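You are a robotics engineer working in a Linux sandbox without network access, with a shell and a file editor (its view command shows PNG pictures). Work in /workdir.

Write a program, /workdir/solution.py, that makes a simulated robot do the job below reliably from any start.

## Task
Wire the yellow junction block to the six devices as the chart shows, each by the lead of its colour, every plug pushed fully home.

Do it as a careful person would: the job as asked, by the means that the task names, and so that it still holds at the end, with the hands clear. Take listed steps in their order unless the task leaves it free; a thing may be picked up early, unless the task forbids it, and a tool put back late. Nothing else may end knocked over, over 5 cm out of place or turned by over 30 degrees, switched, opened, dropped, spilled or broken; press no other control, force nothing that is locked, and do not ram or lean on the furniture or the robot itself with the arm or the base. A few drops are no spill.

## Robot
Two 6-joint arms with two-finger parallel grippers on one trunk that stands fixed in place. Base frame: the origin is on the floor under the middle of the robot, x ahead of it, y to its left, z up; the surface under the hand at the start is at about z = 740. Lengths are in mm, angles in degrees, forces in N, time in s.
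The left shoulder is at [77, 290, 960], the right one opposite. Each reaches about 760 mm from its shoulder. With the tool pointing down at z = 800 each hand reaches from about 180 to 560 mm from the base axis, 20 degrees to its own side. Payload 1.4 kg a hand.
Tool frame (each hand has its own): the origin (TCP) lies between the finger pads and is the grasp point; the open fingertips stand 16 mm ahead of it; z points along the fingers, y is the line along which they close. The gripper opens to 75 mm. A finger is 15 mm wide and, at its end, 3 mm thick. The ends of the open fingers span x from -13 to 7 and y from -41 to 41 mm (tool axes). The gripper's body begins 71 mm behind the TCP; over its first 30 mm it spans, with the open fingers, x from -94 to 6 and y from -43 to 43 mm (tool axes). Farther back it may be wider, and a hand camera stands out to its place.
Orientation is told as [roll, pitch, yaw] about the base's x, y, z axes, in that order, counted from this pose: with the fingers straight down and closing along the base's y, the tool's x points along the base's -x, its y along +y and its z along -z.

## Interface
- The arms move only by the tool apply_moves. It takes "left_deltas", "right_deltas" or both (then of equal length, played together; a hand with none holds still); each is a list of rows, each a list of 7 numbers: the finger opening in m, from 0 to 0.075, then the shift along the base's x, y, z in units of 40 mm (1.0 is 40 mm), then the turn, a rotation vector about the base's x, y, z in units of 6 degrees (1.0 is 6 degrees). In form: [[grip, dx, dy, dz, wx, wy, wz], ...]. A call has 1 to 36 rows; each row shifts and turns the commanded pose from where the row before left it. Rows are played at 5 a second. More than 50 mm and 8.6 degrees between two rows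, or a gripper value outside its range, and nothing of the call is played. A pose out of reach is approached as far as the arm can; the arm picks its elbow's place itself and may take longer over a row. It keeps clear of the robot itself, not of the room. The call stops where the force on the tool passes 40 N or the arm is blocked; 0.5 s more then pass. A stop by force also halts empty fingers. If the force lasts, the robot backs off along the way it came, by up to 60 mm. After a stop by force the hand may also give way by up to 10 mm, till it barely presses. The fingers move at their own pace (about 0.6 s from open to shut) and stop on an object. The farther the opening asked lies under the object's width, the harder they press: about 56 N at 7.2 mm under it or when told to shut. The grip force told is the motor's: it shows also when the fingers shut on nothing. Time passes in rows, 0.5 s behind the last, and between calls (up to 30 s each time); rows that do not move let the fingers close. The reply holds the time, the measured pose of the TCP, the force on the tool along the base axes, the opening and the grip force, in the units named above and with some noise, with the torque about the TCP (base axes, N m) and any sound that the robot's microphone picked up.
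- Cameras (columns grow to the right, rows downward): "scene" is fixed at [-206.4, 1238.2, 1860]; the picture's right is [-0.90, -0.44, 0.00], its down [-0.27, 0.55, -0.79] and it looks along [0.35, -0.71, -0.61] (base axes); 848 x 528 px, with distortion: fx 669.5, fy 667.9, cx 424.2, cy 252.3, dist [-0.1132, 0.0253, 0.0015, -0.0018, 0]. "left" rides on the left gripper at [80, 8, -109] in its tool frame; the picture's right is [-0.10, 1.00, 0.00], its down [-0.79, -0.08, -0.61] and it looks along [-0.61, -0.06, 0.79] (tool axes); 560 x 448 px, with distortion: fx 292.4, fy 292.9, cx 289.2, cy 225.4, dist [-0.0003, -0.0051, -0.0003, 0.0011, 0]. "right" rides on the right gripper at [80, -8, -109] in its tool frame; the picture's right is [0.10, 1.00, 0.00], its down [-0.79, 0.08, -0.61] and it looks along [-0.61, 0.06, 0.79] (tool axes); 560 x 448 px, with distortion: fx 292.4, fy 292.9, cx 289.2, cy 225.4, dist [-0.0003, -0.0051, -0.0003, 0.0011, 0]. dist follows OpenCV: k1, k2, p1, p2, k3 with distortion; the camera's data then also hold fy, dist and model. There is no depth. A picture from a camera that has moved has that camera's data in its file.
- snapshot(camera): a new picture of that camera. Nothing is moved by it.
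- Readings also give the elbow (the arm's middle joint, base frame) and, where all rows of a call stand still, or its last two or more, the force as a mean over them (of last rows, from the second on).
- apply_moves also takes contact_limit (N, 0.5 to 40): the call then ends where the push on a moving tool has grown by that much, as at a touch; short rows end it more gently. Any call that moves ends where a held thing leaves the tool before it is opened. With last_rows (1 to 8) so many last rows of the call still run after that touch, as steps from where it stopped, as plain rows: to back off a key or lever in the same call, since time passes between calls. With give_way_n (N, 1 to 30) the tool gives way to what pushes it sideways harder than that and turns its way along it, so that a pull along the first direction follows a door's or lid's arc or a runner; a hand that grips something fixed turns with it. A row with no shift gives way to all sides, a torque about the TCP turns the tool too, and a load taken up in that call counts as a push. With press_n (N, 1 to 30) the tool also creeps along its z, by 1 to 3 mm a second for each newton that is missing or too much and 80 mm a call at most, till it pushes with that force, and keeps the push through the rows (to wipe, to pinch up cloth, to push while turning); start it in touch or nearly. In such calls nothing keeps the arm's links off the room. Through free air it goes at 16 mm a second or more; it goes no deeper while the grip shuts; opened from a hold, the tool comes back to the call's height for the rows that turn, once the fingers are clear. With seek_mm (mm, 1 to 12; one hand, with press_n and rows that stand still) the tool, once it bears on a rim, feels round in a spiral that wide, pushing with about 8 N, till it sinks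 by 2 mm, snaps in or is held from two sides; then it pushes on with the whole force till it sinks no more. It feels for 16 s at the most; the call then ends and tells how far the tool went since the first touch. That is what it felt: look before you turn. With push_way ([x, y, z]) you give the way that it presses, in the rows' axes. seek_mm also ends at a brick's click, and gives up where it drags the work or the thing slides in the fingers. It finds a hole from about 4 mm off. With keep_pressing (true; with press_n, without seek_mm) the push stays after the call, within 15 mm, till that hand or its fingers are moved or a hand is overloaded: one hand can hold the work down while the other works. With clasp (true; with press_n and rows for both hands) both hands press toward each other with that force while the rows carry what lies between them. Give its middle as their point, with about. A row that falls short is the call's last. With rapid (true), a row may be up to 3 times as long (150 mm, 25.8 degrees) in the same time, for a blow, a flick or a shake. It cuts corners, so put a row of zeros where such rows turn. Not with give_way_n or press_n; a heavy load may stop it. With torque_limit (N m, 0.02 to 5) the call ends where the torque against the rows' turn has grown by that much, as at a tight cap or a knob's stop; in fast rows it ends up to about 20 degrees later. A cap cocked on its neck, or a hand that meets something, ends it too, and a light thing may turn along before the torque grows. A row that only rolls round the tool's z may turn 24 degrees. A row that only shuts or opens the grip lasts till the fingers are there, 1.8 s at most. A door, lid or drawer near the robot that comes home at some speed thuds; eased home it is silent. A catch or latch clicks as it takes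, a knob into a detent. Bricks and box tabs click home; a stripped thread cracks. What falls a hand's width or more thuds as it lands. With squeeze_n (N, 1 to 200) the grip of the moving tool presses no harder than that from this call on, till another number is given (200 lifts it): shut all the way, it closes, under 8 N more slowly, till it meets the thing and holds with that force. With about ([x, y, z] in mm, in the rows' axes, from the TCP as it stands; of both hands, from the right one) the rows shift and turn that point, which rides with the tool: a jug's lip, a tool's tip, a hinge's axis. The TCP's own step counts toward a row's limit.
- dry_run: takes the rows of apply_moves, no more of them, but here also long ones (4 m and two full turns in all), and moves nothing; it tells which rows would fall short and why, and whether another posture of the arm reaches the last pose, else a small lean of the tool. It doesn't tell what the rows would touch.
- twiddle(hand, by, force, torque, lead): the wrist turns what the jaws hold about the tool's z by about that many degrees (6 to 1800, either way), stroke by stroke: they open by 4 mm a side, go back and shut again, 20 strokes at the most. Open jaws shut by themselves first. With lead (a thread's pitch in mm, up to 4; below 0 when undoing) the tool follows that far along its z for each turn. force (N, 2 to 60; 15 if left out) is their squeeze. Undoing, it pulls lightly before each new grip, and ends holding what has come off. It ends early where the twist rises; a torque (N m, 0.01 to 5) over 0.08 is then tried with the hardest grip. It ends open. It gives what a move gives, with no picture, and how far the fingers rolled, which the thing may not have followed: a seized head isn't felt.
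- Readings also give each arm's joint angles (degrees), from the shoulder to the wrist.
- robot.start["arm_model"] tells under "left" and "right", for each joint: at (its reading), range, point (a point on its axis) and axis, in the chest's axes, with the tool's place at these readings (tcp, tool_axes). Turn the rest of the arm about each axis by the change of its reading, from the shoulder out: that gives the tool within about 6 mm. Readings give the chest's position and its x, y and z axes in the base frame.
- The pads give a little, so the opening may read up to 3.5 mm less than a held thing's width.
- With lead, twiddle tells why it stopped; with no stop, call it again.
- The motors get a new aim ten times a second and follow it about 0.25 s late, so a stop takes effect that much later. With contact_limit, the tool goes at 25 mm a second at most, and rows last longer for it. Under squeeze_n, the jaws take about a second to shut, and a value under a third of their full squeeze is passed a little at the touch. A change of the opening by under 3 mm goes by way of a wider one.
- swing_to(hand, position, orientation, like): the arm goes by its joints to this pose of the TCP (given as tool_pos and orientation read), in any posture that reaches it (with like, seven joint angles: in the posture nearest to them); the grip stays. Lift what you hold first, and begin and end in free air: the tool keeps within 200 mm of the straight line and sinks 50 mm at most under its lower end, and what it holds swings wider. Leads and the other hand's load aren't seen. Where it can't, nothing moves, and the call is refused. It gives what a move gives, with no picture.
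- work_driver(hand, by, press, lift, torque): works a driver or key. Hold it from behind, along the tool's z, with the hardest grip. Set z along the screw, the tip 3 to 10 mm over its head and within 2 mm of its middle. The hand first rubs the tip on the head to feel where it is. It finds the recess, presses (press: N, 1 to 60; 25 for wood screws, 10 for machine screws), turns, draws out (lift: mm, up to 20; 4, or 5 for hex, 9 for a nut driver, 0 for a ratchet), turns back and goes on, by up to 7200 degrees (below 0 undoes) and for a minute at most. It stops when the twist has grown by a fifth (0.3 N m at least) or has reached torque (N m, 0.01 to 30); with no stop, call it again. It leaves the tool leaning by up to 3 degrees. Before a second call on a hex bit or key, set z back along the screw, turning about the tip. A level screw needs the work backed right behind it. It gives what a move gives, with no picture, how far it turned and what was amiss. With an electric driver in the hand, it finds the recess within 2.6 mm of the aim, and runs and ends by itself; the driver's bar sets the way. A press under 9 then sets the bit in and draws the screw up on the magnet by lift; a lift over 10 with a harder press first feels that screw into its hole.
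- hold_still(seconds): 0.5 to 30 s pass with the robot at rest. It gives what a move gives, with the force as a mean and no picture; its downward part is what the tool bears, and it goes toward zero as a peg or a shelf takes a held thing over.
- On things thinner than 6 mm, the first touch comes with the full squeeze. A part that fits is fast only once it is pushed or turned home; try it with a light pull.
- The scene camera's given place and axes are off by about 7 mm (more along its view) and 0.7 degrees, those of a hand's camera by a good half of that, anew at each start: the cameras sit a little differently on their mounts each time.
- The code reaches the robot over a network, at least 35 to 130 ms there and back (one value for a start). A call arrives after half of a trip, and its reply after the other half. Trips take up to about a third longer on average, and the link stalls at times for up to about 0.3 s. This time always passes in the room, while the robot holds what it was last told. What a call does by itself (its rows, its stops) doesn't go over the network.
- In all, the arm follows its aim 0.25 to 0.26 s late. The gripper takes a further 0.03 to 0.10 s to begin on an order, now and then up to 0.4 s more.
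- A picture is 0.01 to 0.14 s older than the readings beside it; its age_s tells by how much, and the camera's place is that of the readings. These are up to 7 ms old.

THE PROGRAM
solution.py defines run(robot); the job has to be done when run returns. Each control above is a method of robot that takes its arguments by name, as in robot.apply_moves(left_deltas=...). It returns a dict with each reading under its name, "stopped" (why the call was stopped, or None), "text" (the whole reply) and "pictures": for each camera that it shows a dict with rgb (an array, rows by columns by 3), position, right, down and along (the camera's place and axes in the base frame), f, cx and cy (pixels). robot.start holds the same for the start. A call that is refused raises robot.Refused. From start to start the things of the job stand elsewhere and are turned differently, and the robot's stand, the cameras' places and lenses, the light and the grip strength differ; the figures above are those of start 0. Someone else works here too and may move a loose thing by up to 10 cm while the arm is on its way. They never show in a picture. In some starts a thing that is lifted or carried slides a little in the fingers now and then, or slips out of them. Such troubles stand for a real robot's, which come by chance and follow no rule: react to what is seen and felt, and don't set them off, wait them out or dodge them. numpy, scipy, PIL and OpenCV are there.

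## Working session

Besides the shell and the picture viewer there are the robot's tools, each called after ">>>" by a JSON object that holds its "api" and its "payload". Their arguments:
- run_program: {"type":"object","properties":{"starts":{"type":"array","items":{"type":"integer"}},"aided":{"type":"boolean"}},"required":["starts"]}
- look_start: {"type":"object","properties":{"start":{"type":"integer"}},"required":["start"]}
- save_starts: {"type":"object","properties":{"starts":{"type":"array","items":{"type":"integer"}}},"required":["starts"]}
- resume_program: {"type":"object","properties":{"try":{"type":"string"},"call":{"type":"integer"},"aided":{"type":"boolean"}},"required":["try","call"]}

Start 0 reads:
time: 0.0
left_tool_pos: [306.3, 134.9, 985.1]
left_orientation: [0.2, -0.1, 0.1]
left_contact_force: [-0.4, 0.4, -0.3]
left_torque: [-0.01, 0.02, -0.03]
left_width: 75.0
left_grip_force: 0.0
left_joint angles: [29.7, 13.5, 0.0, 88.2, 78.3, 90.2, 29.8]
left_elbow: [131.2, 259.0, 1217.1]
right_tool_pos: [303.3, -142.4, 985.4]
right_orientation: [0.1, -0.3, 0.1]
right_contact_force: [-0.9, -0.9, 0.1]
right_torque: [0.01, 0.01, 0.03]
right_width: 75.0
right_grip_force: 0.0
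right_joint angles: [28.8, 11.9, 0.0, 90.1, 77.7, 90.1, 28.7]
right_elbow: [125.0, -264.0, 1218.0]
chest position: [-0.1, -0.0, 960.1]
chest axes: [[1.0, -0.0004, 0.0], [0.0004, 1.0, 0.0], [0.0, 0.0, 1.0]]
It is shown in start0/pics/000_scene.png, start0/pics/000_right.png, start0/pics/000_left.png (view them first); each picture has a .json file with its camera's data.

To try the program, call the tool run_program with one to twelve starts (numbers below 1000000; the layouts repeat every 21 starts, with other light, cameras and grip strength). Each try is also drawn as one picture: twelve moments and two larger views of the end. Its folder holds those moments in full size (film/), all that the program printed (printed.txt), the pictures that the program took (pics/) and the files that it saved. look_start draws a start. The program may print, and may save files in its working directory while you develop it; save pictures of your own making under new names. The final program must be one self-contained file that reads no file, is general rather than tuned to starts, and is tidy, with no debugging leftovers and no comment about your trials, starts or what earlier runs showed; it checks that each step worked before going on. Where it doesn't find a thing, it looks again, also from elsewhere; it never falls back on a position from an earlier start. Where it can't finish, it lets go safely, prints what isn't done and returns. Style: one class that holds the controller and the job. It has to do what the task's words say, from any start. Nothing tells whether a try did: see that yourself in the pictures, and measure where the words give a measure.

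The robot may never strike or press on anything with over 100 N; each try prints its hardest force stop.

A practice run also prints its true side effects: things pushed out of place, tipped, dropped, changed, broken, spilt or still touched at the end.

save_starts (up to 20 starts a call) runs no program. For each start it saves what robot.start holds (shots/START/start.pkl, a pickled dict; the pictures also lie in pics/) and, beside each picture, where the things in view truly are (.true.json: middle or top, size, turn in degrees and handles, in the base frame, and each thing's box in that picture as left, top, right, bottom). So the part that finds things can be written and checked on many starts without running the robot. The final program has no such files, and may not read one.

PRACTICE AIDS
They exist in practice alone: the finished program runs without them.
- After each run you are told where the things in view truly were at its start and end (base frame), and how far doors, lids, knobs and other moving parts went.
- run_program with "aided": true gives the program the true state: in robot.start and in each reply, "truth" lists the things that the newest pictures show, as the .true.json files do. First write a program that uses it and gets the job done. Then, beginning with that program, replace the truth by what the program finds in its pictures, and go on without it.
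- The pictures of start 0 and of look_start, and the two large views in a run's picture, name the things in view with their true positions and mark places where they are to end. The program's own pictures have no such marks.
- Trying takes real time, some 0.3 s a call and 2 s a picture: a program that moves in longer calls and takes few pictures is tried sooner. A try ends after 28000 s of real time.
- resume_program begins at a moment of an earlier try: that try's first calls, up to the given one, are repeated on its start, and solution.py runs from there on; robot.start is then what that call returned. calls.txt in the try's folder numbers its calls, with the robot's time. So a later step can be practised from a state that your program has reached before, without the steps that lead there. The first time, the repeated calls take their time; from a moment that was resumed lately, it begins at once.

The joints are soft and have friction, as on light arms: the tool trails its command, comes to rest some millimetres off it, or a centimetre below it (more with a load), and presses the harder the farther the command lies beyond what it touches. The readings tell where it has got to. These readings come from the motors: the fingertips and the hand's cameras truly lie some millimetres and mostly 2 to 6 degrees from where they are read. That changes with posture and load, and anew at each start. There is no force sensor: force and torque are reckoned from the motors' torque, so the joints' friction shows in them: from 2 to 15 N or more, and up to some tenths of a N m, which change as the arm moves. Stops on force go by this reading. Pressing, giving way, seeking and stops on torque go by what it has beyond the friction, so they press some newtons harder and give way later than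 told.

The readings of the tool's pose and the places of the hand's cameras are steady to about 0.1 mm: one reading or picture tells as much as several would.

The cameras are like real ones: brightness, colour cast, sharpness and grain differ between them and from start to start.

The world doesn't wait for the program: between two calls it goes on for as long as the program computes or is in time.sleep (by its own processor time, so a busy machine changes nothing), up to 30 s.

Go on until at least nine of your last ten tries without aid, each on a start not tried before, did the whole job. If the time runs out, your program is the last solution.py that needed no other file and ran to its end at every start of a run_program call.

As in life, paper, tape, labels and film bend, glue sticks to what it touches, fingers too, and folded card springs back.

```bash
cd /workdir; ls -laR . | head -50; for f in start0/pics/*.json; do echo $f; cat $f; echo; done; nproc; free -g; python3 -c "import cv2, scipy, numpy; print(cv2.__version__, scipy.__version__, numpy.__version__)"; python3 --version
```

```text
.:
total 16
drwxr-xr-x  4 agent agent 4096 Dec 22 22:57 .
drwxr-xr-x 22 root  root  4096 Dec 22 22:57 ..
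drwxr-xr-x  2 agent agent 4096 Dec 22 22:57 pics
drwxr-xr-x  3 agent agent 4096 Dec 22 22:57 start0

./pics:
total 8
drwxr-xr-x 2 agent agent 4096 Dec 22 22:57 .
drwxr-xr-x 4 agent agent 4096 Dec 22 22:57 ..

./start0:
total 12
drwxr-xr-x 3 agent agent 4096 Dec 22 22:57 .
drwxr-xr-x 4 agent agent 4096 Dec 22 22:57 ..
drwxr-xr-x 2 agent agent 4096 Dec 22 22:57 pics

./start0/pics:
total 1228
drwxr-xr-x 2 agent agent   4096 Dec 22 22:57 .
drwxr-xr-x 3 agent agent   4096 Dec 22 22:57 ..
-rw-r--r-- 1 agent agent    276 Jan  1  1970 000_left.json
-rw-r--r-- 1 agent agent 356330 Jan  1  1970 000_left.png
-rw-r--r-- 1 agent agent    276 Jan  1  1970 000_right.json
-rw-r--r-- 1 agent agent 317225 Jan  1  1970 000_right.png
-rw-r--r-- 1 agent agent    273 Jan  1  1970 000_scene.json
-rw-r--r-- 1 agent agent 557818 Jan  1  1970 000_scene.png
start0/pics/000_left.json
{"position": [226.9, 142.6, 1094.8], "right": [0.0959, 0.9954, 0.0028], "down": [0.7868, -0.0775, 0.6122], "along": [0.6097, -0.0564, -0.7907], "f": 292.4, "cx": 289.2, "cy": 225.4, "fy": 292.9, "dist": [-0.0003, -0.0051, -0.0003, 0.0011, 0], "model": "radial", "age_s": 0.04}
start0/pics/000_right.json
{"position": [222.1, -150.6, 1094.0], "right": [-0.0993, 0.9951, 0.0006], "down": [0.7843, 0.0779, 0.6155], "along": [0.6124, 0.0615, -0.7881], "f": 292.4, "cx": 289.2, "cy": 225.4, "fy": 292.9, "dist": [-0.0003, -0.0051, -0.0003, 0.0011, 0], "model": "radial", "age_s": 0.03}
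start0/pics/000_scene.json
{"position": [-206.4, 1238.2, 1860.0], "right": [-0.896, -0.4441, 0.0], "down": [-0.2709, 0.5466, -0.7924], "along": [0.3519, -0.71, -0.61], "f": 669.5, "cx": 424.2, "cy": 252.3, "fy": 667.9, "dist": [-0.1132, 0.0253, 0.0015, -0.0018, 0], "model": "radial", "age_s": 0.051}
2
               total        used        free      shared  buff/cache   available
Mem:               3           0           3           0           0           3
Swap:              0           0           0
4.12.0 1.16.1 2.3.5
Python 3.13.15
```

View /workdir/start0/pics/000_scene.png

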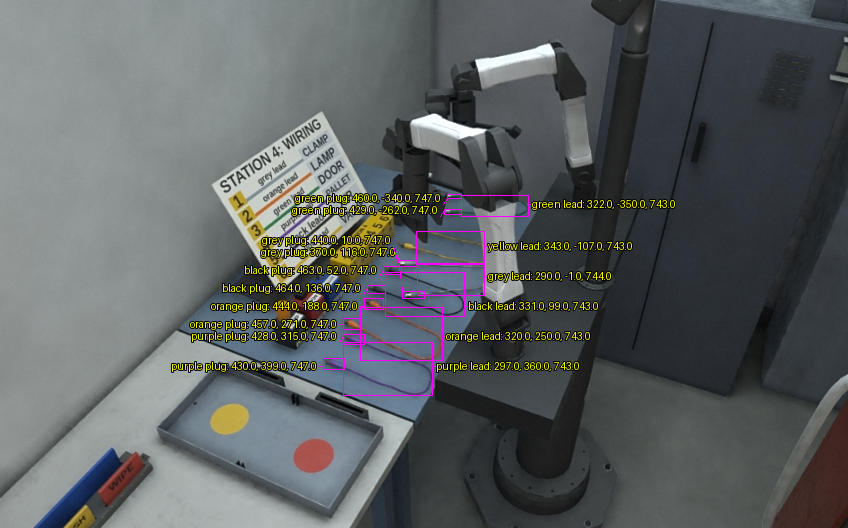

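View /workdir/start0/pics/000_right.png

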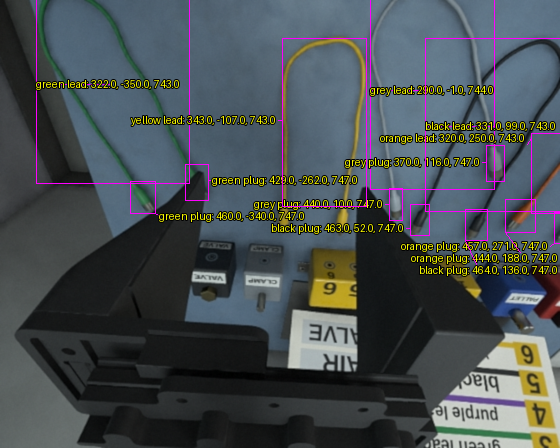

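View /workdir/start0/pics/000_left.png

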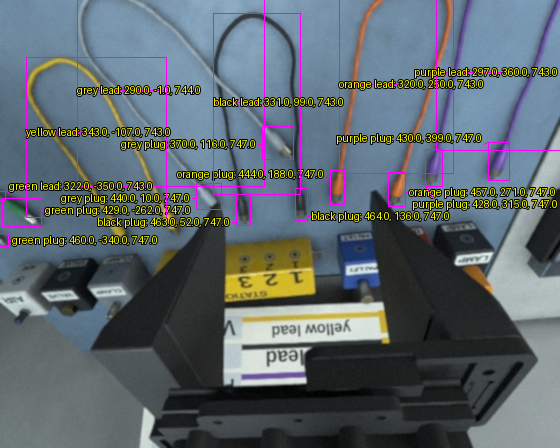

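>>> {"api": "save_starts", "payload": {"starts": [0,1,2,3,4,5,6,7,8,9]}}

```text
shots/0: start.pkl, pics/000_scene.true.json, pics/000_right.true.json, pics/000_left.true.json
shots/1: start.pkl, pics/000_scene.true.json, pics/000_right.true.json, pics/000_left.true.json
shots/2: start.pkl, pics/000_scene.true.json, pics/000_right.true.json, pics/000_left.true.json
shots/3: start.pkl, pics/000_scene.true.json, pics/000_right.true.json, pics/000_left.true.json
shots/4: start.pkl, pics/000_scene.true.json, pics/000_right.true.json, pics/000_left.true.json
shots/5: start.pkl, pics/000_scene.true.json, pics/000_right.true.json, pics/000_left.true.json
shots/6: start.pkl, pics/000_scene.true.json, pics/000_right.true.json, pics/000_left.true.json
shots/7: start.pkl, pics/000_scene.true.json, pics/000_right.true.json, pics/000_left.true.json
shots/8: start.pkl, pics/000_scene.true.json, pics/000_right.true.json, pics/000_left.true.json
shots/9: start.pkl, pics/000_scene.true.json, pics/000_right.true.json, pics/000_left.true.json
```

```bash
cd /workdir; ls -R shots/0; cat shots/0/pics/000_scene.true.json; echo; cat shots/0/pics/000_left.true.json; echo; python3 -c "
import pickle
d=pickle.load(open('shots/0/start.pkl','rb'))
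for k,v in d.items():
    if k=='pictures':
        for c,p in v.items():
            print(c,{a:(b.shape if a=='rgb' else b) for a,b in p.items()})
    else: print(k,':',v)
"
```

```text
shots/0:
pics
start.pkl

shots/0/pics:
000_left.json
000_left.png
000_left.true.json
000_right.json
000_right.png
000_right.true.json
000_scene.json
000_scene.png
000_scene.true.json
{"time_s": 0.0, "things": [{"name": "grey lead", "centre": [290.0, -1.0, 744.0], "corners": [[241.0, -65.0, 742.0], [417.0, 1.0, 747.0], [349.0, 102.0, 747.0], [207.0, -23.0, 742.0]], "top_z": 747.0, "box": [417, 263, 484, 295]}, {"name": "grey plug", "centre": [370.0, 116.0, 747.0], "size": [14.0, 14.0, 54.0], "yaw": -56.0, "tilt": 89, "foot_top_z": [740.0, 754.0], "box": [402, 291, 424, 298]}, {"name": "grey plug", "centre": [440.0, 10.0, 747.0], "size": [14.0, 14.0, 54.0], "yaw": -68.0, "tilt": 90, "foot_top_z": [740.0, 754.0], "box": [397, 260, 417, 266]}, {"name": "orange lead", "centre": [320.0, 250.0, 743.0], "corners": [[419.0, 192.0, 747.0], [432.0, 275.0, 747.0], [245.0, 293.0, 742.0], [244.0, 226.0, 742.0]], "top_z": 747.0, "box": [360, 307, 442, 360]}, {"name": "orange plug", "centre": [457.0, 271.0, 747.0], "size": [14.0, 14.0, 54.0], "yaw": -99.0, "tilt": 90, "foot_top_z": [740.0, 754.0], "box": [343, 318, 361, 329]}, {"name": "orange plug", "centre": [444.0, 188.0, 747.0], "size": [14.0, 14.0, 54.0], "yaw": -99.0, "tilt": 90, "foot_top_z": [740.0, 754.0], "box": [364, 298, 383, 309]}, {"name": "green lead", "centre": [322.0, -350.0, 743.0], "corners": [[261.0, -403.0, 742.0], [437.0, -349.0, 747.0], [406.0, -271.0, 747.0], [239.0, -347.0, 742.0]], "top_z": 747.0, "box": [461, 195, 528, 216]}, {"name": "green plug", "centre": [429.0, -262.0, 747.0], "size": [14.0, 14.0, 54.0], "yaw": -68.0, "tilt":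 90, "foot_top_z": [740.0, 754.0], "box": [444, 209, 461, 214]}, {"name": "green plug", "centre": [460.0, -340.0, 747.0], "size": [14.0, 14.0, 54.0], "yaw": -68.0, "tilt": 90, "foot_top_z": [740.0, 754.0], "box": [447, 194, 461, 198]}, {"name": "purple lead", "centre": [297.0, 360.0, 743.0], "corners": [[226.0, 325.0, 742.0], [403.0, 315.0, 747.0], [405.0, 399.0, 747.0], [217.0, 392.0, 742.0]], "top_z": 747.0, "box": [343, 342, 432, 395]}, {"name": "purple plug", "centre": [430.0, 399.0, 747.0], "size": [14.0, 14.0, 54.0], "yaw": -91.0, "tilt": 90, "foot_top_z": [740.0, 754.0], "box": [323, 358, 344, 369]}, {"name": "purple plug", "centre": [428.0, 315.0, 747.0], "size": [14.0, 14.0, 54.0], "yaw": -91.0, "tilt": 90, "foot_top_z": [740.0, 754.0], "box": [343, 334, 364, 344]}, {"name": "black lead", "centre": [331.0, 99.0, 743.0], "corners": [[438.0, 53.0, 747.0], [439.0, 136.0, 747.0], [256.0, 136.0, 742.0], [251.0, 79.0, 742.0]], "top_z": 747.0, "box": [385, 272, 464, 316]}, {"name": "black plug", "centre": [464.0, 136.0, 747.0], "size": [14.0, 14.0, 54.0], "yaw": -90.0, "tilt": 90, "foot_top_z": [740.0, 754.0], "box": [367, 285, 385, 293]}, {"name": "black plug", "centre": [463.0, 52.0, 747.0], "size": [14.0, 14.0, 54.0], "yaw": -93.0, "tilt": 90, "foot_top_z": [740.0, 754.0], "box": [383, 266, 401, 274]}, {"name": "yellow lead", "centre": [343.0, -107.0, 743.0], "corners": [[275.0, -146.0, 742.0], [453.0, -144.0, 747.0], [448.0, -60.0, 747.0], [262.0, -80.0, 742.0]], "top_z": 747.0, "box": [416, 231, 484, 264]}]}
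{"time_s": 0.0, "things": [{"name": "grey lead", "centre": [290.0, -1.0, 744.0], "corners": [[241.0, -65.0, 742.0], [417.0, 1.0, 747.0], [349.0, 102.0, 747.0], [207.0, -23.0, 742.0]], "top_z": 747.0, "box": [77, -9, 264, 186]}, {"name": "grey plug", "centre": [370.0, 116.0, 747.0], "size": [14.0, 14.0, 54.0], "yaw": -56.0, "tilt": 89, "foot_top_z": [740.0, 754.0], "box": [262, 126, 293, 159]}, {"name": "grey plug", "centre": [440.0, 10.0, 747.0], "size": [14.0, 14.0, 54.0], "yaw": -68.0, "tilt": 90, "foot_top_z": [740.0, 754.0], "box": [196, 183, 221, 209]}, {"name": "orange lead", "centre": [320.0, 250.0, 743.0], "corners": [[419.0, 192.0, 747.0], [432.0, 275.0, 747.0], [245.0, 293.0, 742.0], [244.0, 226.0, 742.0]], "top_z": 747.0, "box": [339, -9, 453, 173]}, {"name": "orange plug", "centre": [457.0, 271.0, 747.0], "size": [14.0, 14.0, 54.0], "yaw": -99.0, "tilt": 90, "foot_top_z": [740.0, 754.0], "box": [388, 172, 405, 206]}, {"name": "orange plug", "centre": [444.0, 188.0, 747.0], "size": [14.0, 14.0, 54.0], "yaw": -99.0, "tilt": 90, "foot_top_z": [740.0, 754.0], "box": [330, 170, 344, 204]}, {"name": "green lead", "centre": [322.0, -350.0, 743.0], "corners": [[261.0, -403.0, 742.0], [437.0, -349.0, 747.0], [406.0, -271.0, 747.0], [239.0, -347.0, 742.0]], "top_z": 747.0, "box": [-3, 191, 5, 200]}, {"name": "green plug", "centre": [429.0, -262.0, 747.0], "size": [14.0, 14.0, 54.0], "yaw": -68.0, "tilt": 90, "foot_top_z": [740.0, 754.0], "box": [2, 198, 41, 226]}, {"name": "green plug", "centre": [460.0, -340.0, 747.0], "size": [14.0, 14.0, 54.0], "yaw": -68.0, "tilt": 90, "foot_top_z": [740.0, 754.0], "box": [-3, 233, 8, 246]}, {"name": "purple lead", "centre": [297.0, 360.0, 743.0], "corners": [[226.0, 325.0, 742.0], [403.0, 315.0, 747.0], [405.0, 399.0, 747.0], [217.0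, 392.0, 742.0]], "top_z": 747.0, "box": [436, -9, 566, 150]}, {"name": "purple plug", "centre": [430.0, 399.0, 747.0], "size": [14.0, 14.0, 54.0], "yaw": -91.0, "tilt": 90, "foot_top_z": [740.0, 754.0], "box": [488, 142, 509, 180]}, {"name": "purple plug", "centre": [428.0, 315.0, 747.0], "size": [14.0, 14.0, 54.0], "yaw": -91.0, "tilt": 90, "foot_top_z": [740.0, 754.0], "box": [425, 149, 442, 186]}, {"name": "black lead", "centre": [331.0, 99.0, 743.0], "corners": [[438.0, 53.0, 747.0], [439.0, 136.0, 747.0], [256.0, 136.0, 742.0], [251.0, 79.0, 742.0]], "top_z": 747.0, "box": [213, 13, 300, 194]}, {"name": "black plug", "centre": [464.0, 136.0, 747.0], "size": [14.0, 14.0, 54.0], "yaw": -90.0, "tilt": 90, "foot_top_z": [740.0, 754.0], "box": [295, 188, 307, 220]}, {"name": "black plug", "centre": [463.0, 52.0, 747.0], "size": [14.0, 14.0, 54.0], "yaw": -93.0, "tilt": 90, "foot_top_z": [740.0, 754.0], "box": [236, 194, 250, 225]}, {"name": "yellow lead", "centre": [343.0, -107.0, 743.0], "corners": [[275.0, -146.0, 742.0], [453.0, -144.0, 747.0], [448.0, -60.0, 747.0], [262.0, -80.0, 742.0]], "top_z": 747.0, "box": [26, 57, 166, 217]}]}
stopped : None
text : time: 0.0
left_tool_pos: [306.3, 134.9, 985.1]
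left_orientation: [0.2, -0.1, 0.1]
left_contact_force: [-0.4, 0.4, -0.3]
left_torque: [-0.01, 0.02, -0.03]
left_width: 75.0
left_grip_force: 0.0
left_joint angles: [29.7, 13.5, 0.0, 88.2, 78.3, 90.2, 29.8]
left_elbow: [131.2, 259.0, 1217.1]
right_tool_pos: [303.3, -142.4, 985.4]
right_orientation: [0.1, -0.3, 0.1]
right_contact_force: [-0.9, -0.9, 0.1]
right_torque: [0.01, 0.01, 0.03]
right_width: 75.0
right_grip_force: 0.0
right_joint angles: [28.8, 11.9, 0.0, 90.1, 77.7, 90.1, 28.7]
right_elbow: [125.0, -264.0, 1218.0]
chest position: [-0.1, -0.0, 960.1]
chest axes: [[1.0, -0.0004, 0.0], [0.0004, 1.0, 0.0], [0.0, 0.0, 1.0]]
time : 0.0
left_tool_pos : [306.3, 134.9, 985.1]
left_orientation : [0.2, -0.1, 0.1]
left_contact_force : [-0.4, 0.4, -0.3]
left_torque : [-0.01, 0.02, -0.03]
left_width : 75.0
left_grip_force : 0.0
left_joint angles : [29.7, 13.5, 0.0, 88.2, 78.3, 90.2, 29.8]
left_elbow : [131.2, 259.0, 1217.1]
right_tool_pos : [303.3, -142.4, 985.4]
right_orientation : [0.1, -0.3, 0.1]
right_contact_force : [-0.9, -0.9, 0.1]
right_torque : [0.01, 0.01, 0.03]
right_width : 75.0
right_grip_force : 0.0
right_joint angles : [28.8, 11.9, 0.0, 90.1, 77.7, 90.1, 28.7]
right_elbow : [125.0, -264.0, 1218.0]
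chest position : [-0.1, -0.0, 960.1]
chest axes : [[1.0, -0.0004, 0.0], [0.0004, 1.0, 0.0], [0.0, 0.0, 1.0]]
scene {'position': array([-206.4, 1238.2, 1860. ]), 'right': array([-0.896 , -0.4441,  0.    ]), 'down': array([-0.2709,  0.5466, -0.7924]), 'along': array([ 0.3519, -0.71  , -0.61  ]), 'f': 669.5, 'cx': 424.2, 'cy': 252.3, 'fy': 667.9, 'dist': array([-0.1132,  0.0253,  0.0015, -0.0018,  0.    ]), 'model': 'radial', 'age_s': 0.051, 'rgb': (528, 848, 3)}
right {'position': array([ 222.1, -150.6, 1094. ]), 'right': array([-9.930e-02,  9.951e-01,  6.000e-04]), 'down': array([0.7843, 0.0779, 0.6155]), 'along': array([ 0.6124,  0.0615, -0.7881]), 'f': 292.4, 'cx': 289.2, 'cy': 225.4, 'fy': 292.9, 'dist': array([-0.0003, -0.0051, -0.0003,  0.0011,  0.    ]), 'model': 'radial', 'age_s': 0.03, 'rgb': (448, 560, 3)}
left {'position': array([ 226.9,  142.6, 1094.8]), 'right': array([0.0959, 0.9954, 0.0028]), 'down': array([ 0.7868, -0.0775,  0.6122]), 'along': array([ 0.6097, -0.0564, -0.7907]), 'f': 292.4, 'cx': 289.2, 'cy': 225.4, 'fy': 292.9, 'dist': array([-0.0003, -0.0051, -0.0003,  0.0011,  0.    ]), 'model': 'radial', 'age_s': 0.04, 'rgb': (448, 560, 3)}
arm_model : {'left': {'at': [29.68, 13.54, 0.0, 88.21, 78.26, 90.18, 29.78], 'range': [[-148.0, 173.0], [-88.0, 118.0], [0.0, 0.0], [2.0, 175.0], [-88.0, 88.0], [2.0, 178.0], [-118.0, 118.0]], 'point': [[60.0, 300.0, -40.9], [77.4, 290.1, 0.0], [77.4, 290.1, 0.0], [131.1, 259.5, 256.7], [350.1, 134.6, 265.5], [384.4, 115.1, 191.5], [350.1, 134.8, 156.2]], 'axis': [[0.0, 0.0, -1.0], [0.4951, 0.8688, 0.0], [0.0, 0.0, 0.0], [0.4951, 0.8688, 0.0], [0.4951, 0.8688, 0.0], [0.8688, -0.4951, -0.0003], [-0.0013, -0.0028, 1.0]], 'slides': [False, False, False, False, False, False, False], 'tcp': [306.3, 135.1, 25.1], 'tool_axes':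 [[-1.0, -0.0018, -0.0013], [-0.0018, 1.0, 0.0028], [0.0013, 0.0028, -1.0]]}, 'right': {'at': [28.84, 11.95, 0.0, 90.07, 77.71, 90.08, 28.73], 'range': [[-148.0, 173.0], [-88.0, 118.0], [0.0, 0.0], [2.0, 175.0], [-88.0, 88.0], [2.0, 178.0], [-118.0, 118.0]], 'point': [[60.0, -300.0, -40.9], [77.5, -290.3, 0.0], [77.5, -290.3, 0.0], [125.4, -264.0, 258.3], [346.3, -142.4, 266.0], [381.2, -123.2, 192.1], [346.7, -142.2, 156.7]], 'axis': [[0.0, 0.0, 1.0], [-0.4823, 0.876, 0.0], [0.0, 0.0, 0.0], [-0.4823, 0.876, 0.0], [-0.4823, 0.876, 0.0], [-0.876, -0.4823, -0.0047], [0.0047, 0.0011, -1.0]], 'slides': [False, False, False, False, False, False, False], 'tcp': [303.4, -142.1, 25.4], 'tool_axes': [[-1.0, -0.0019, -0.0047], [-0.0019, 1.0, 0.0011], [0.0047, 0.0011, -1.0]]}}
```

View /workdir/shots/0/pics/000_scene.png

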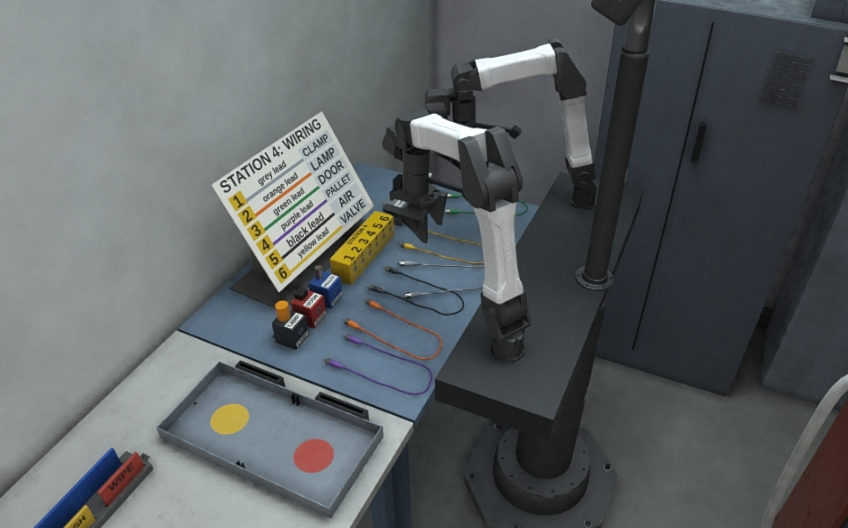

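>>> {"api": "save_starts", "payload": {"starts": [10,11,12,13,14,15,16,17,18,19,20]}}

```text
shots/10: start.pkl, pics/000_scene.true.json, pics/000_right.true.json, pics/000_left.true.json
shots/11: start.pkl, pics/000_scene.true.json, pics/000_right.true.json, pics/000_left.true.json
shots/12: start.pkl, pics/000_scene.true.json, pics/000_right.true.json, pics/000_left.true.json
shots/13: start.pkl, pics/000_scene.true.json, pics/000_right.true.json, pics/000_left.true.json
shots/14: start.pkl, pics/000_scene.true.json, pics/000_right.true.json, pics/000_left.true.json
shots/15: start.pkl, pics/000_scene.true.json, pics/000_right.true.json, pics/000_left.true.json
shots/16: start.pkl, pics/000_scene.true.json, pics/000_right.true.json, pics/000_left.true.json
shots/17: start.pkl, pics/000_scene.true.json, pics/000_right.true.json, pics/000_left.true.json
shots/18: start.pkl, pics/000_scene.true.json, pics/000_right.true.json, pics/000_left.true.json
shots/19: start.pkl, pics/000_scene.true.json, pics/000_right.true.json, pics/000_left.true.json
shots/20: start.pkl, pics/000_scene.true.json, pics/000_right.true.json, pics/000_left.true.json
```

```bash
cd /workdir; mkdir -p tmp; python3 -c "
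import cv2, numpy as np
for g in range(3):
    ims=[cv2.imread(f'shots/{s}/pics/000_scene.png') for s in range(g*4+1,g*4+5) if s<10]
    while len(ims)<4: ims.append(ims[0]*0)
    cv2.imwrite(f'tmp/sc{g}.png',np.vstack([np.hstack(ims[:2]),np.hstack(ims[2:])]))
"
```

```text
(no output)
```

View /workdir/tmp/sc0.png

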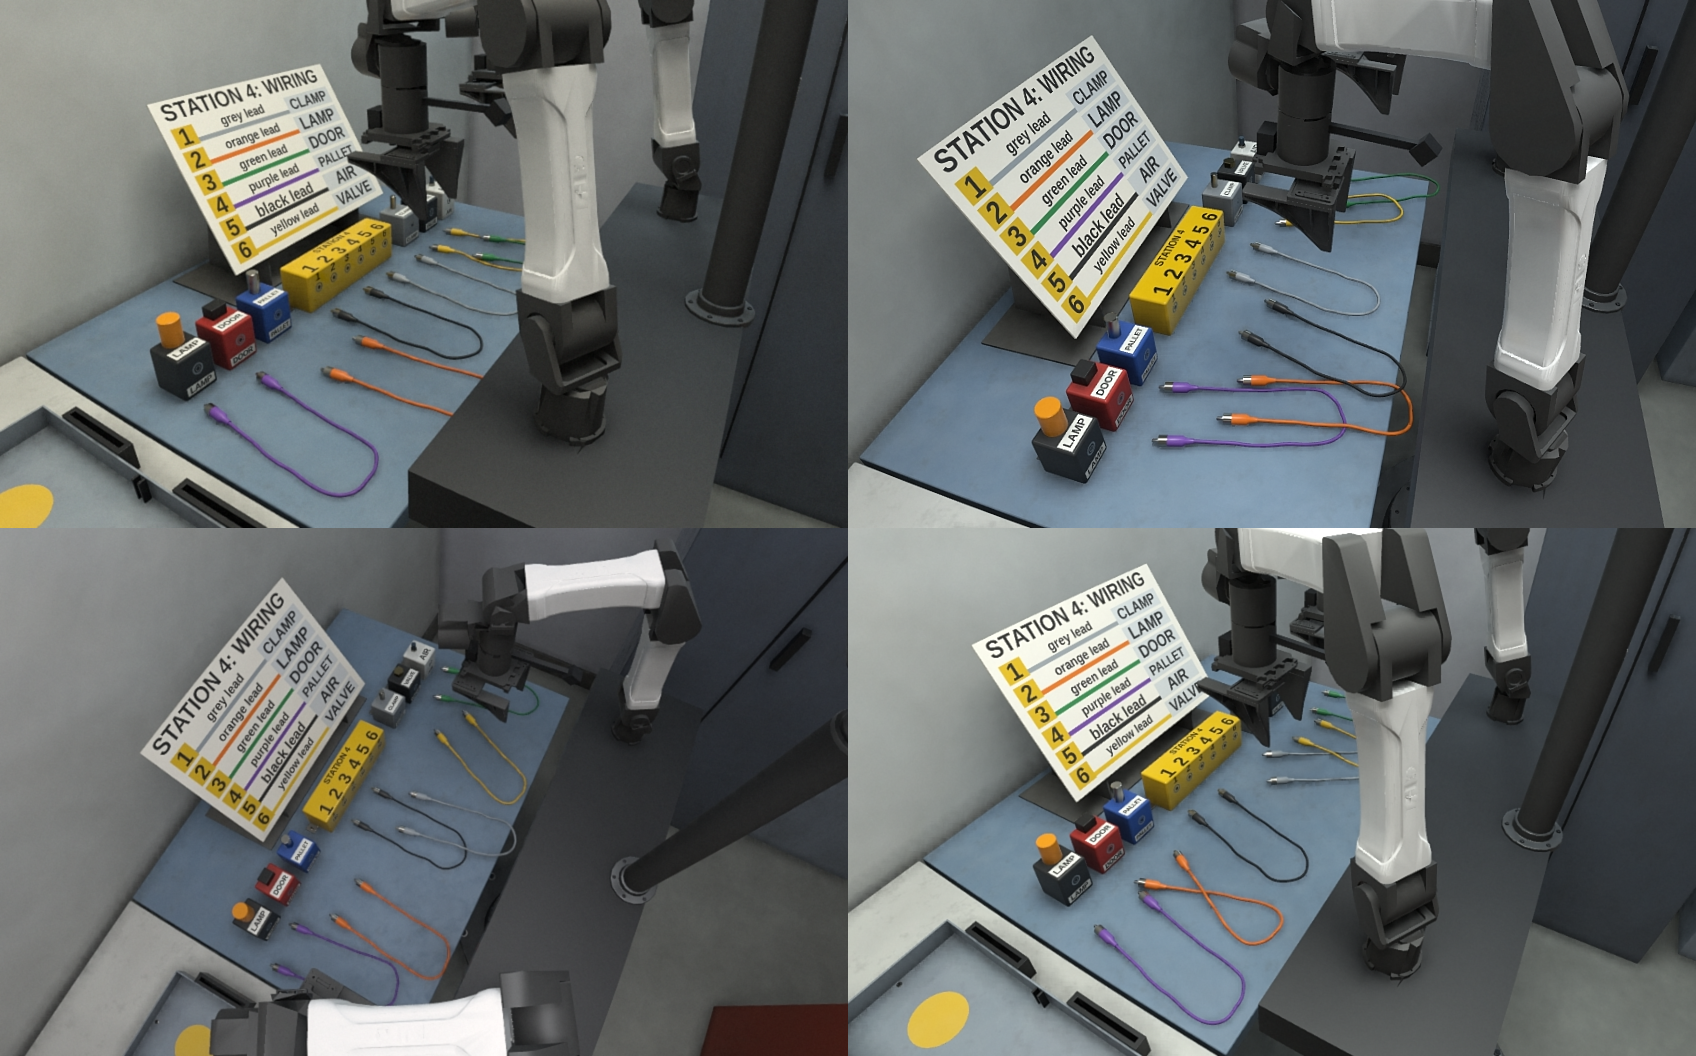

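View /workdir/tmp/sc1.png

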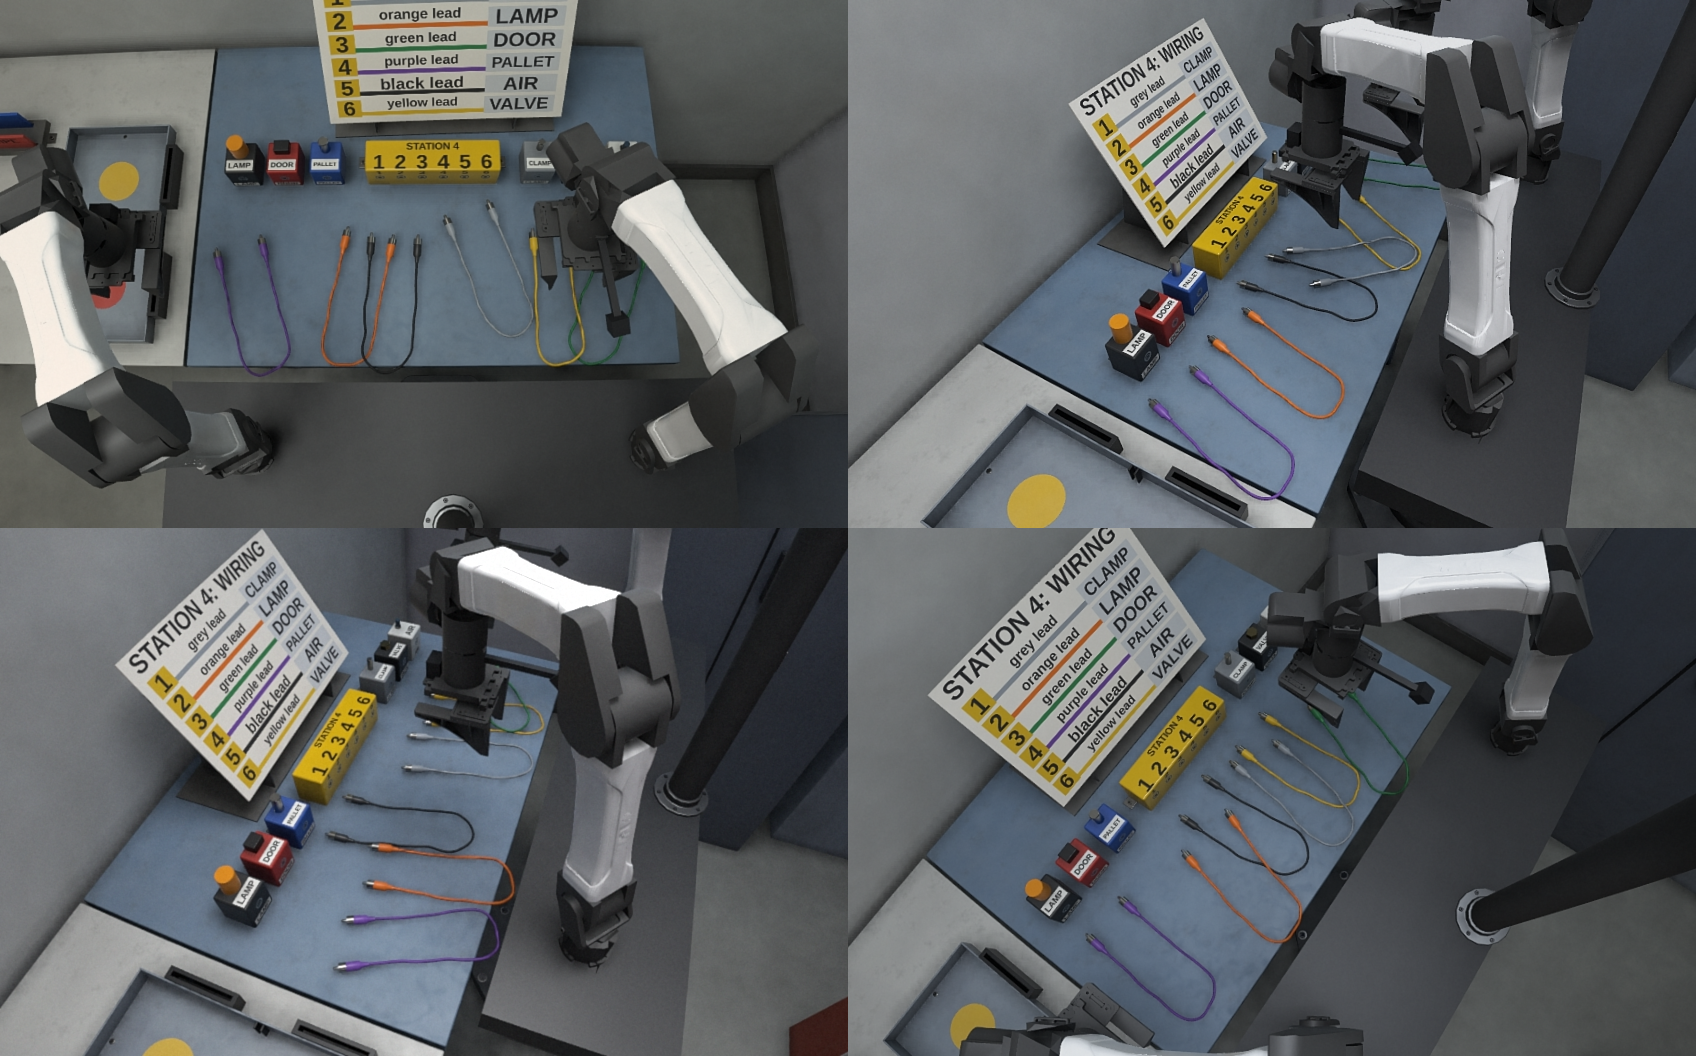

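```bash
cd /workdir; python3 -c "
import cv2, numpy as np
ims=[cv2.resize(cv2.imread(f'shots/{s}/pics/000_scene.png'),None,fx=0.75,fy=0.75,interpolation=cv2.INTER_AREA) for s in range(9,21)]
cv2.imwrite('tmp/sc2.png',np.vstack([np.hstack(ims[i*3:i*3+3]) for i in range(4)]))
"
python3 - <<'E'
import pickle, json
for s in range(21):
    d=pickle.load(open(f'/workdir/shots/{s}/start.pkl','rb'))
    p=d['pictures']
    print(s,d['left_tool_pos'],d['right_tool_pos'],d['chest position'],p['scene']['position'],p['scene']['f'],p['left']['f'],p['left']['rgb'].shape, p['left']['dist'])
names=set()
for s in range(21):
    for c in ['scene','left','right']:
        for t in json.load(open(f'/workdir/shots/{s}/pics/000_{c}.true.json'))['things']: names.add(t['name'])
print(names)
E
```

```text
0 [306.3, 134.9, 985.1] [303.3, -142.4, 985.4] [-0.1, -0.0, 960.1] [-206.4 1238.2 1860. ] 669.5 292.4 (448, 560, 3) [-0.0003 -0.0051 -0.0003  0.0011  0.    ]
1 [307.4, 129.3, 985.2] [298.0, -150.3, 1017.9] [-0.0, 0.2, 960.1] [ -37.5  747.3 1259.7] 595.1 292.4 (448, 560, 3) [-0.0003 -0.0051 -0.0003  0.0011  0.    ]
2 [308.9, 124.6, 985.5] [281.3, -179.3, 1021.5] [0.1, 0.0, 959.9] [ 219.3  680.  1401.3] 593.5 292.4 (448, 560, 3) [-0.0003 -0.0051 -0.0003  0.0011  0.    ]
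3 [268.4, 448.8, 984.0] [291.3, -163.5, 985.0] [0.0, -0.1, 960.0] [ 200.5  356.5 1763. ] 506.2 292.4 (448, 560, 3) [-0.0003 -0.0051 -0.0003  0.0011  0.    ]
4 [305.3, 134.9, 1006.9] [309.6, -124.3, 985.3] [-0.1, 0.1, 960.0] [-8.0000e-01  6.7920e+02  1.4188e+03] 553.5 292.4 (448, 560, 3) [-0.0003 -0.0051 -0.0003  0.0011  0.    ]
5 [276.9, 438.5, 1008.6] [290.6, -165.2, 985.2] [-0.1, 0.1, 959.8] [ 112.5   36.9 1801.9] 614.6 292.4 (448, 560, 3) [-0.0003 -0.0051 -0.0003  0.0011  0.    ]
6 [314.2, 116.0, 985.0] [254.6, -98.3, 1015.8] [0.1, 0.2, 960.0] [ 135.3  717.9 1471.9] 548.8 292.4 (448, 560, 3) [-0.0003 -0.0051 -0.0003  0.0011  0.    ]
7 [260.1, 80.7, 985.5] [334.6, -207.7, 985.2] [0.1, 0.1, 960.1] [ 158.4  638.1 1550.3] 551.4 292.4 (448, 560, 3) [-0.0003 -0.0051 -0.0003  0.0011  0.    ]
8 [264.5, 453.3, 983.6] [304.5, -136.5, 985.3] [-0.0, -0.0, 960.0] [ 150.6  275.2 1779.8] 584.3 292.4 (448, 560, 3) [-0.0003 -0.0051 -0.0003  0.0011  0.    ]
9 [258.3, 90.1, 1028.3] [285.7, -172.2, 1033.1] [-0.1, -0.1, 960.1] [ 241.5  837.3 1170. ] 594.2 292.4 (448, 560, 3) [-0.0003 -0.0051 -0.0003  0.0011  0.    ]
10 [305.0, 138.6, 985.4] [303.8, -139.3, 1017.0] [0.0, -0.0, 960.0] [  85.2  715.3 1406.1] 553.4 292.4 (448, 560, 3) [-0.0003 -0.0051 -0.0003  0.0011  0.    ]
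11 [319.0, 101.8, 985.0] [292.4, -160.9, 985.2] [0.1, 0.0, 960.1] [   3.   705.1 1383.9] 528.0 292.4 (448, 560, 3) [-0.0003 -0.0051 -0.0003  0.0011  0.    ]
12 [311.5, 120.2, 985.3] [312.8, -117.8, 985.4] [-0.0, 0.1, 959.9] [ 187.8  739.  1427. ] 552.4 292.4 (448, 560, 3) [-0.0003 -0.0051 -0.0003  0.0011  0.    ]
13 [314.1, 112.1, 985.5] [303.2, -139.4, 985.3] [-0.0, 0.2, 959.8] [ 160.8  616.2 1574.8] 555.8 292.4 (448, 560, 3) [-0.0003 -0.0051 -0.0003  0.0011  0.    ]
14 [254.4, 98.2, 1027.8] [299.0, -148.9, 985.3] [0.0, -0.1, 960.1] [ 186.6  724.5 1474.6] 536.2 292.4 (448, 560, 3) [-0.0003 -0.0051 -0.0003  0.0011  0.    ]
15 [265.0, 64.9, 1020.2] [288.5, -167.8, 985.2] [0.0, -0.1, 960.1] [ -95.6 1267.8 1786. ] 669.5 292.4 (448, 560, 3) [-0.0003 -0.0051 -0.0003  0.0011  0.    ]
16 [308.8, 126.3, 985.3] [315.9, -109.0, 985.4] [0.0, 0.0, 960.0] [ 169.5  742.3 1412.8] 557.3 292.4 (448, 560, 3) [-0.0003 -0.0051 -0.0003  0.0011  0.    ]
17 [262.2, 455.9, 983.3] [316.7, -107.1, 985.2] [0.0, -0.0, 959.8] [ 212.1  601.4 1617.6] 524.4 292.4 (448, 560, 3) [-0.0003 -0.0051 -0.0003  0.0011  0.    ]
18 [313.1, 113.9, 985.2] [298.7, -147.0, 1024.4] [-0.0, 0.1, 960.1] [ 136.7 1016.1 1655.7] 669.5 292.4 (448, 560, 3) [-0.0003 -0.0051 -0.0003  0.0011  0.    ]
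19 [254.2, 99.2, 1007.0] [300.2, -146.1, 985.3] [-0.0, -0.0, 960.0] [ 129.3  774.2 1371.5] 592.5 292.4 (448, 560, 3) [-0.0003 -0.0051 -0.0003  0.0011  0.    ]
20 [314.5, 114.3, 985.3] [288.2, -169.4, 985.2] [0.1, -0.2, 959.9] [-132.6  945.  2214.9] 669.5 292.4 (448, 560, 3) [-0.0003 -0.0051 -0.0003  0.0011  0.    ]
{'black lead', 'green plug', 'purple plug', 'grey lead', 'orange lead', 'grey plug', 'purple lead', 'orange plug', 'green lead', 'yellow lead', 'black plug'}
```

View /workdir/tmp/sc2.png

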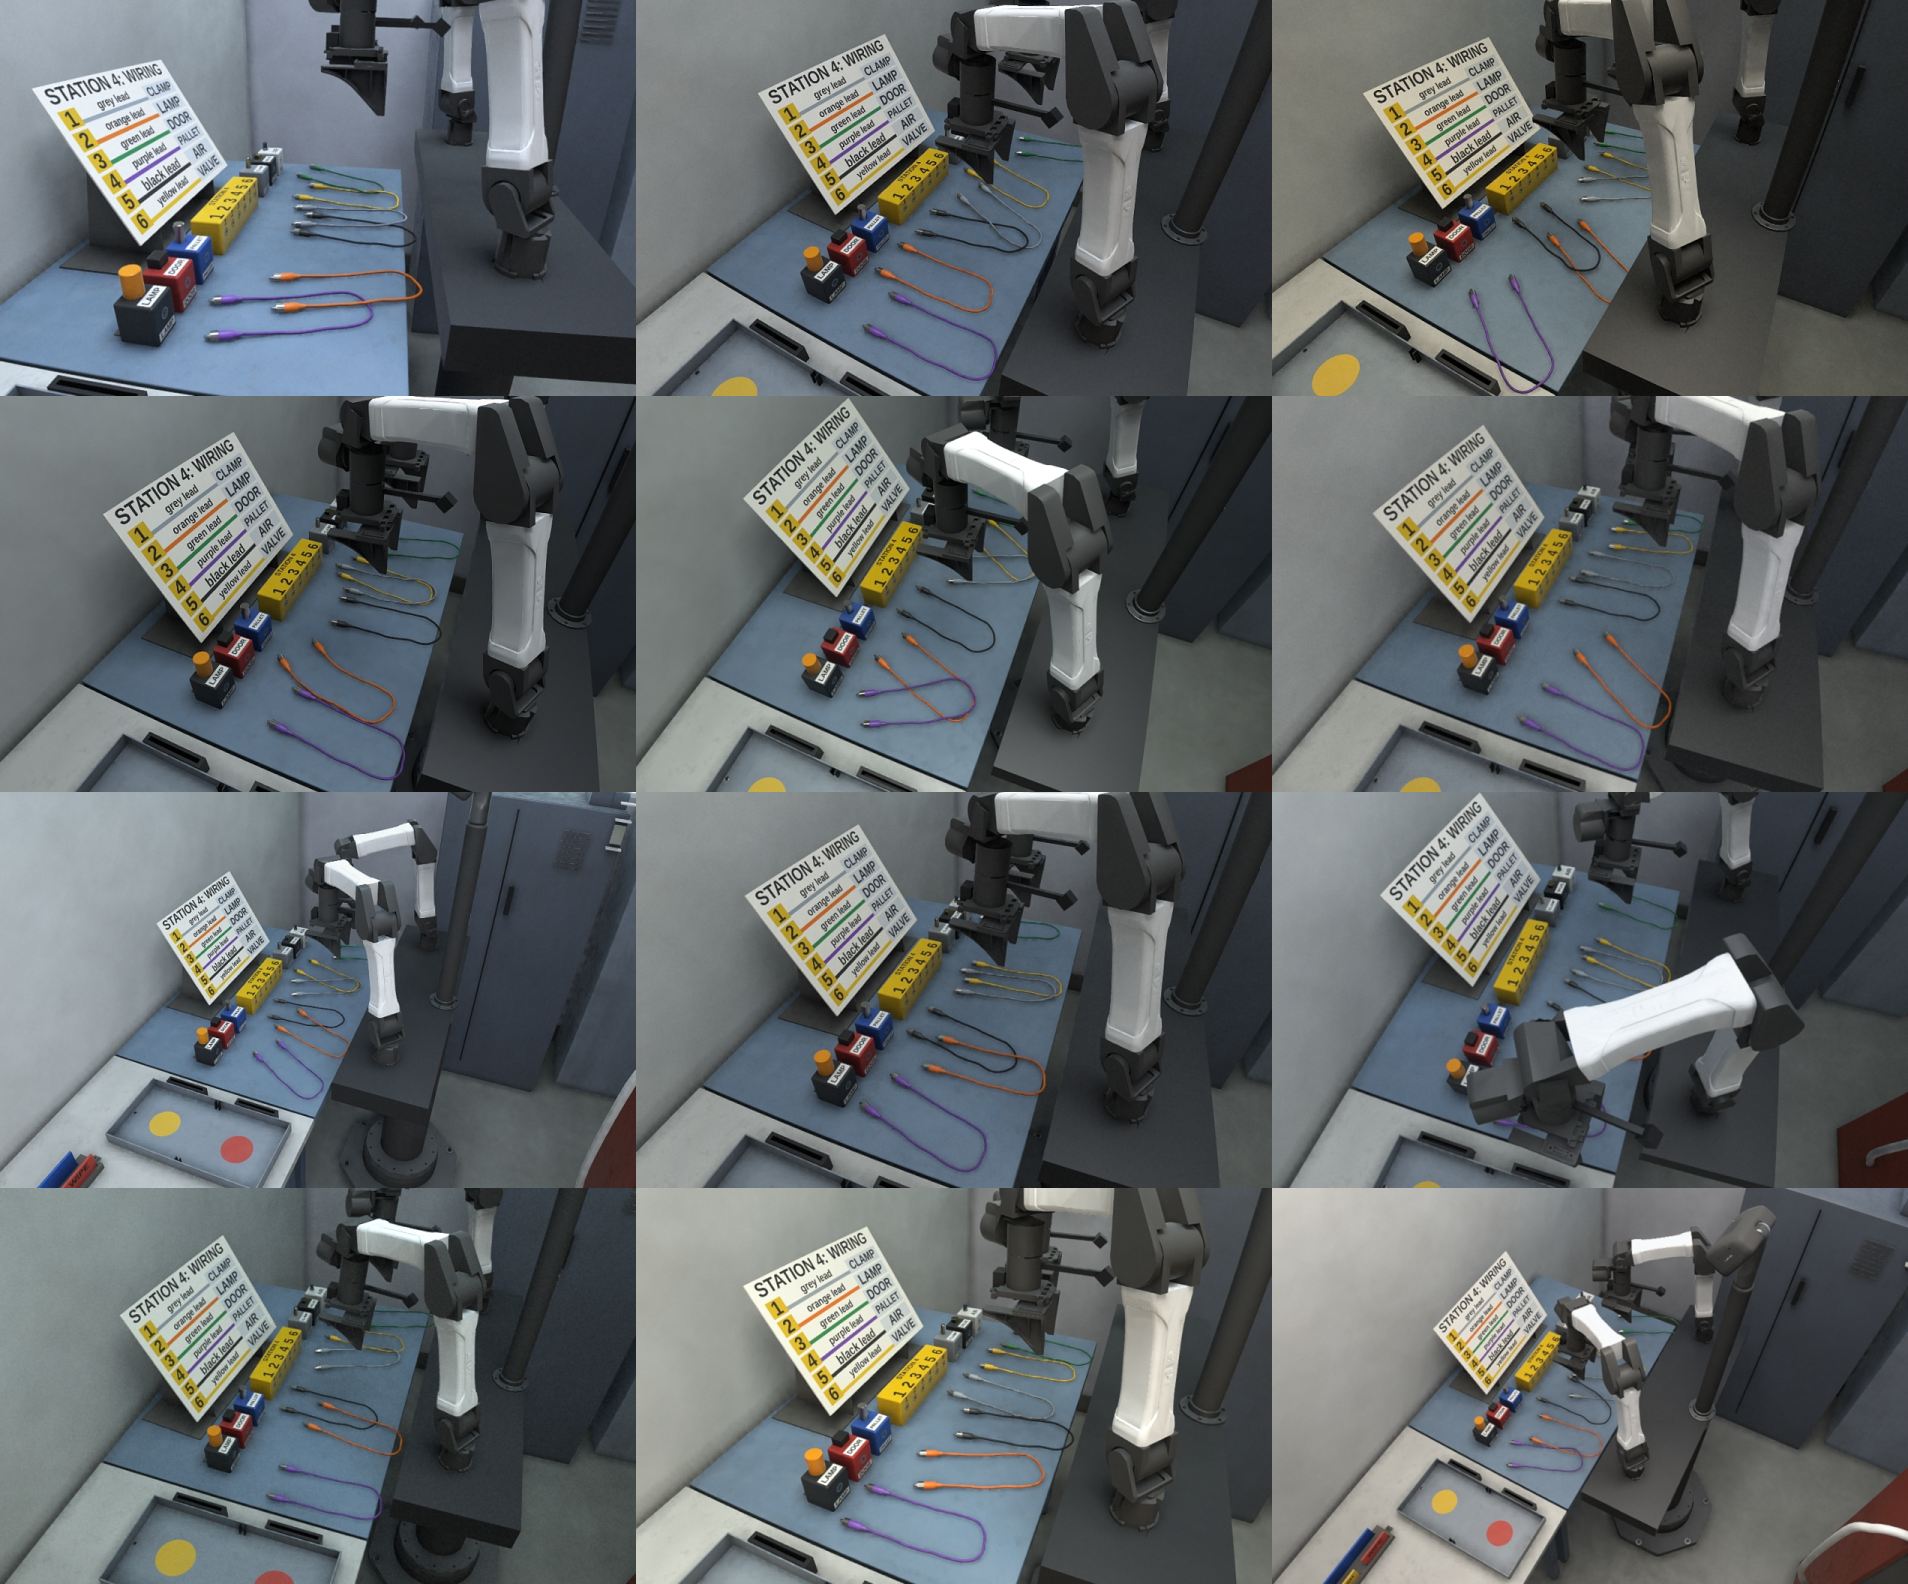

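```bash
cd /workdir; cat > solution.py <<'E'
import numpy as np, time, os, pickle
from scipy.spatial.transform import Rotation as Rot
R0=np.diag([-1.,1,-1])
def ori(rpy): return Rot.from_euler('xyz',rpy,degrees=True).as_matrix()@R0
def run(robot):
    print(os.getcwd(), os.listdir('.'), [a for a in dir(robot) if not a.startswith('_')])
    last=robot.start
    cmd={h:(np.array(last[h+'_tool_pos']),ori(last[h+'_orientation'])) for h in ('left','right')}
    def go(h,p,rpy,grip=0.075,**kw):
        p0,r0=cmd[h]; R=ori(rpy); p=np.array(p,float)
        w=Rot.from_matrix(R@r0.T).as_rotvec(degrees=True)
        n=int(max(1,np.ceil(np.linalg.norm(p-p0)/30),np.ceil(np.linalg.norm(w)/6)))
        rows=[[grip,*((p-p0)/n/40),*(w/n/6)]]*n
        rows=[[float(x) for x in r] for r in rows]
        t=time.time()
        r=robot.apply_moves(**{h+'_deltas':rows},**kw)
        print('GO',h,p,rpy,n,'real',round(time.time()-t,2),list(r['pictures'].keys()))
        print(r['text'])
        cmd[h]=(p,R)
        return r
    def snap(h):
        t=time.time()
        r=robot.snapshot(camera=h)
        print('SNAP',h,round(time.time()-t,2),list(r.keys()), r.get('time'), r.get(h+'_tool_pos'), r.get(h+'_orientation'))
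        return r
    r=go('left',[400,250,900],[0,-25,0]); print(r.keys()); snap('left')
    go('right',[400,-200,900],[0,-25,0]); snap('right')
    go('left',[470,250,800],[0,-30,0]); snap('left'); snap('scene')
    go('left',[470,60,800],[0,-30,0]); snap('left')
    go('left',[470,60,800],[0,-45,0]); snap('left');snap('scene')
    go('left',[400,250,900],[0,-25,0]); snap('left')
    go('right',[470,-200,800],[0,-30,0]); snap('right')
    go('right',[470,-200,800],[0,-30,0],grip=0.02); snap('right')
    go('right',[470,-200,800],[0,-30,0],grip=0.0); snap('right')
    print(robot.dry_run(right_deltas=[[0.075,1,10,0,0,0,0]])['text'])
E
```

```text
(no output)
```

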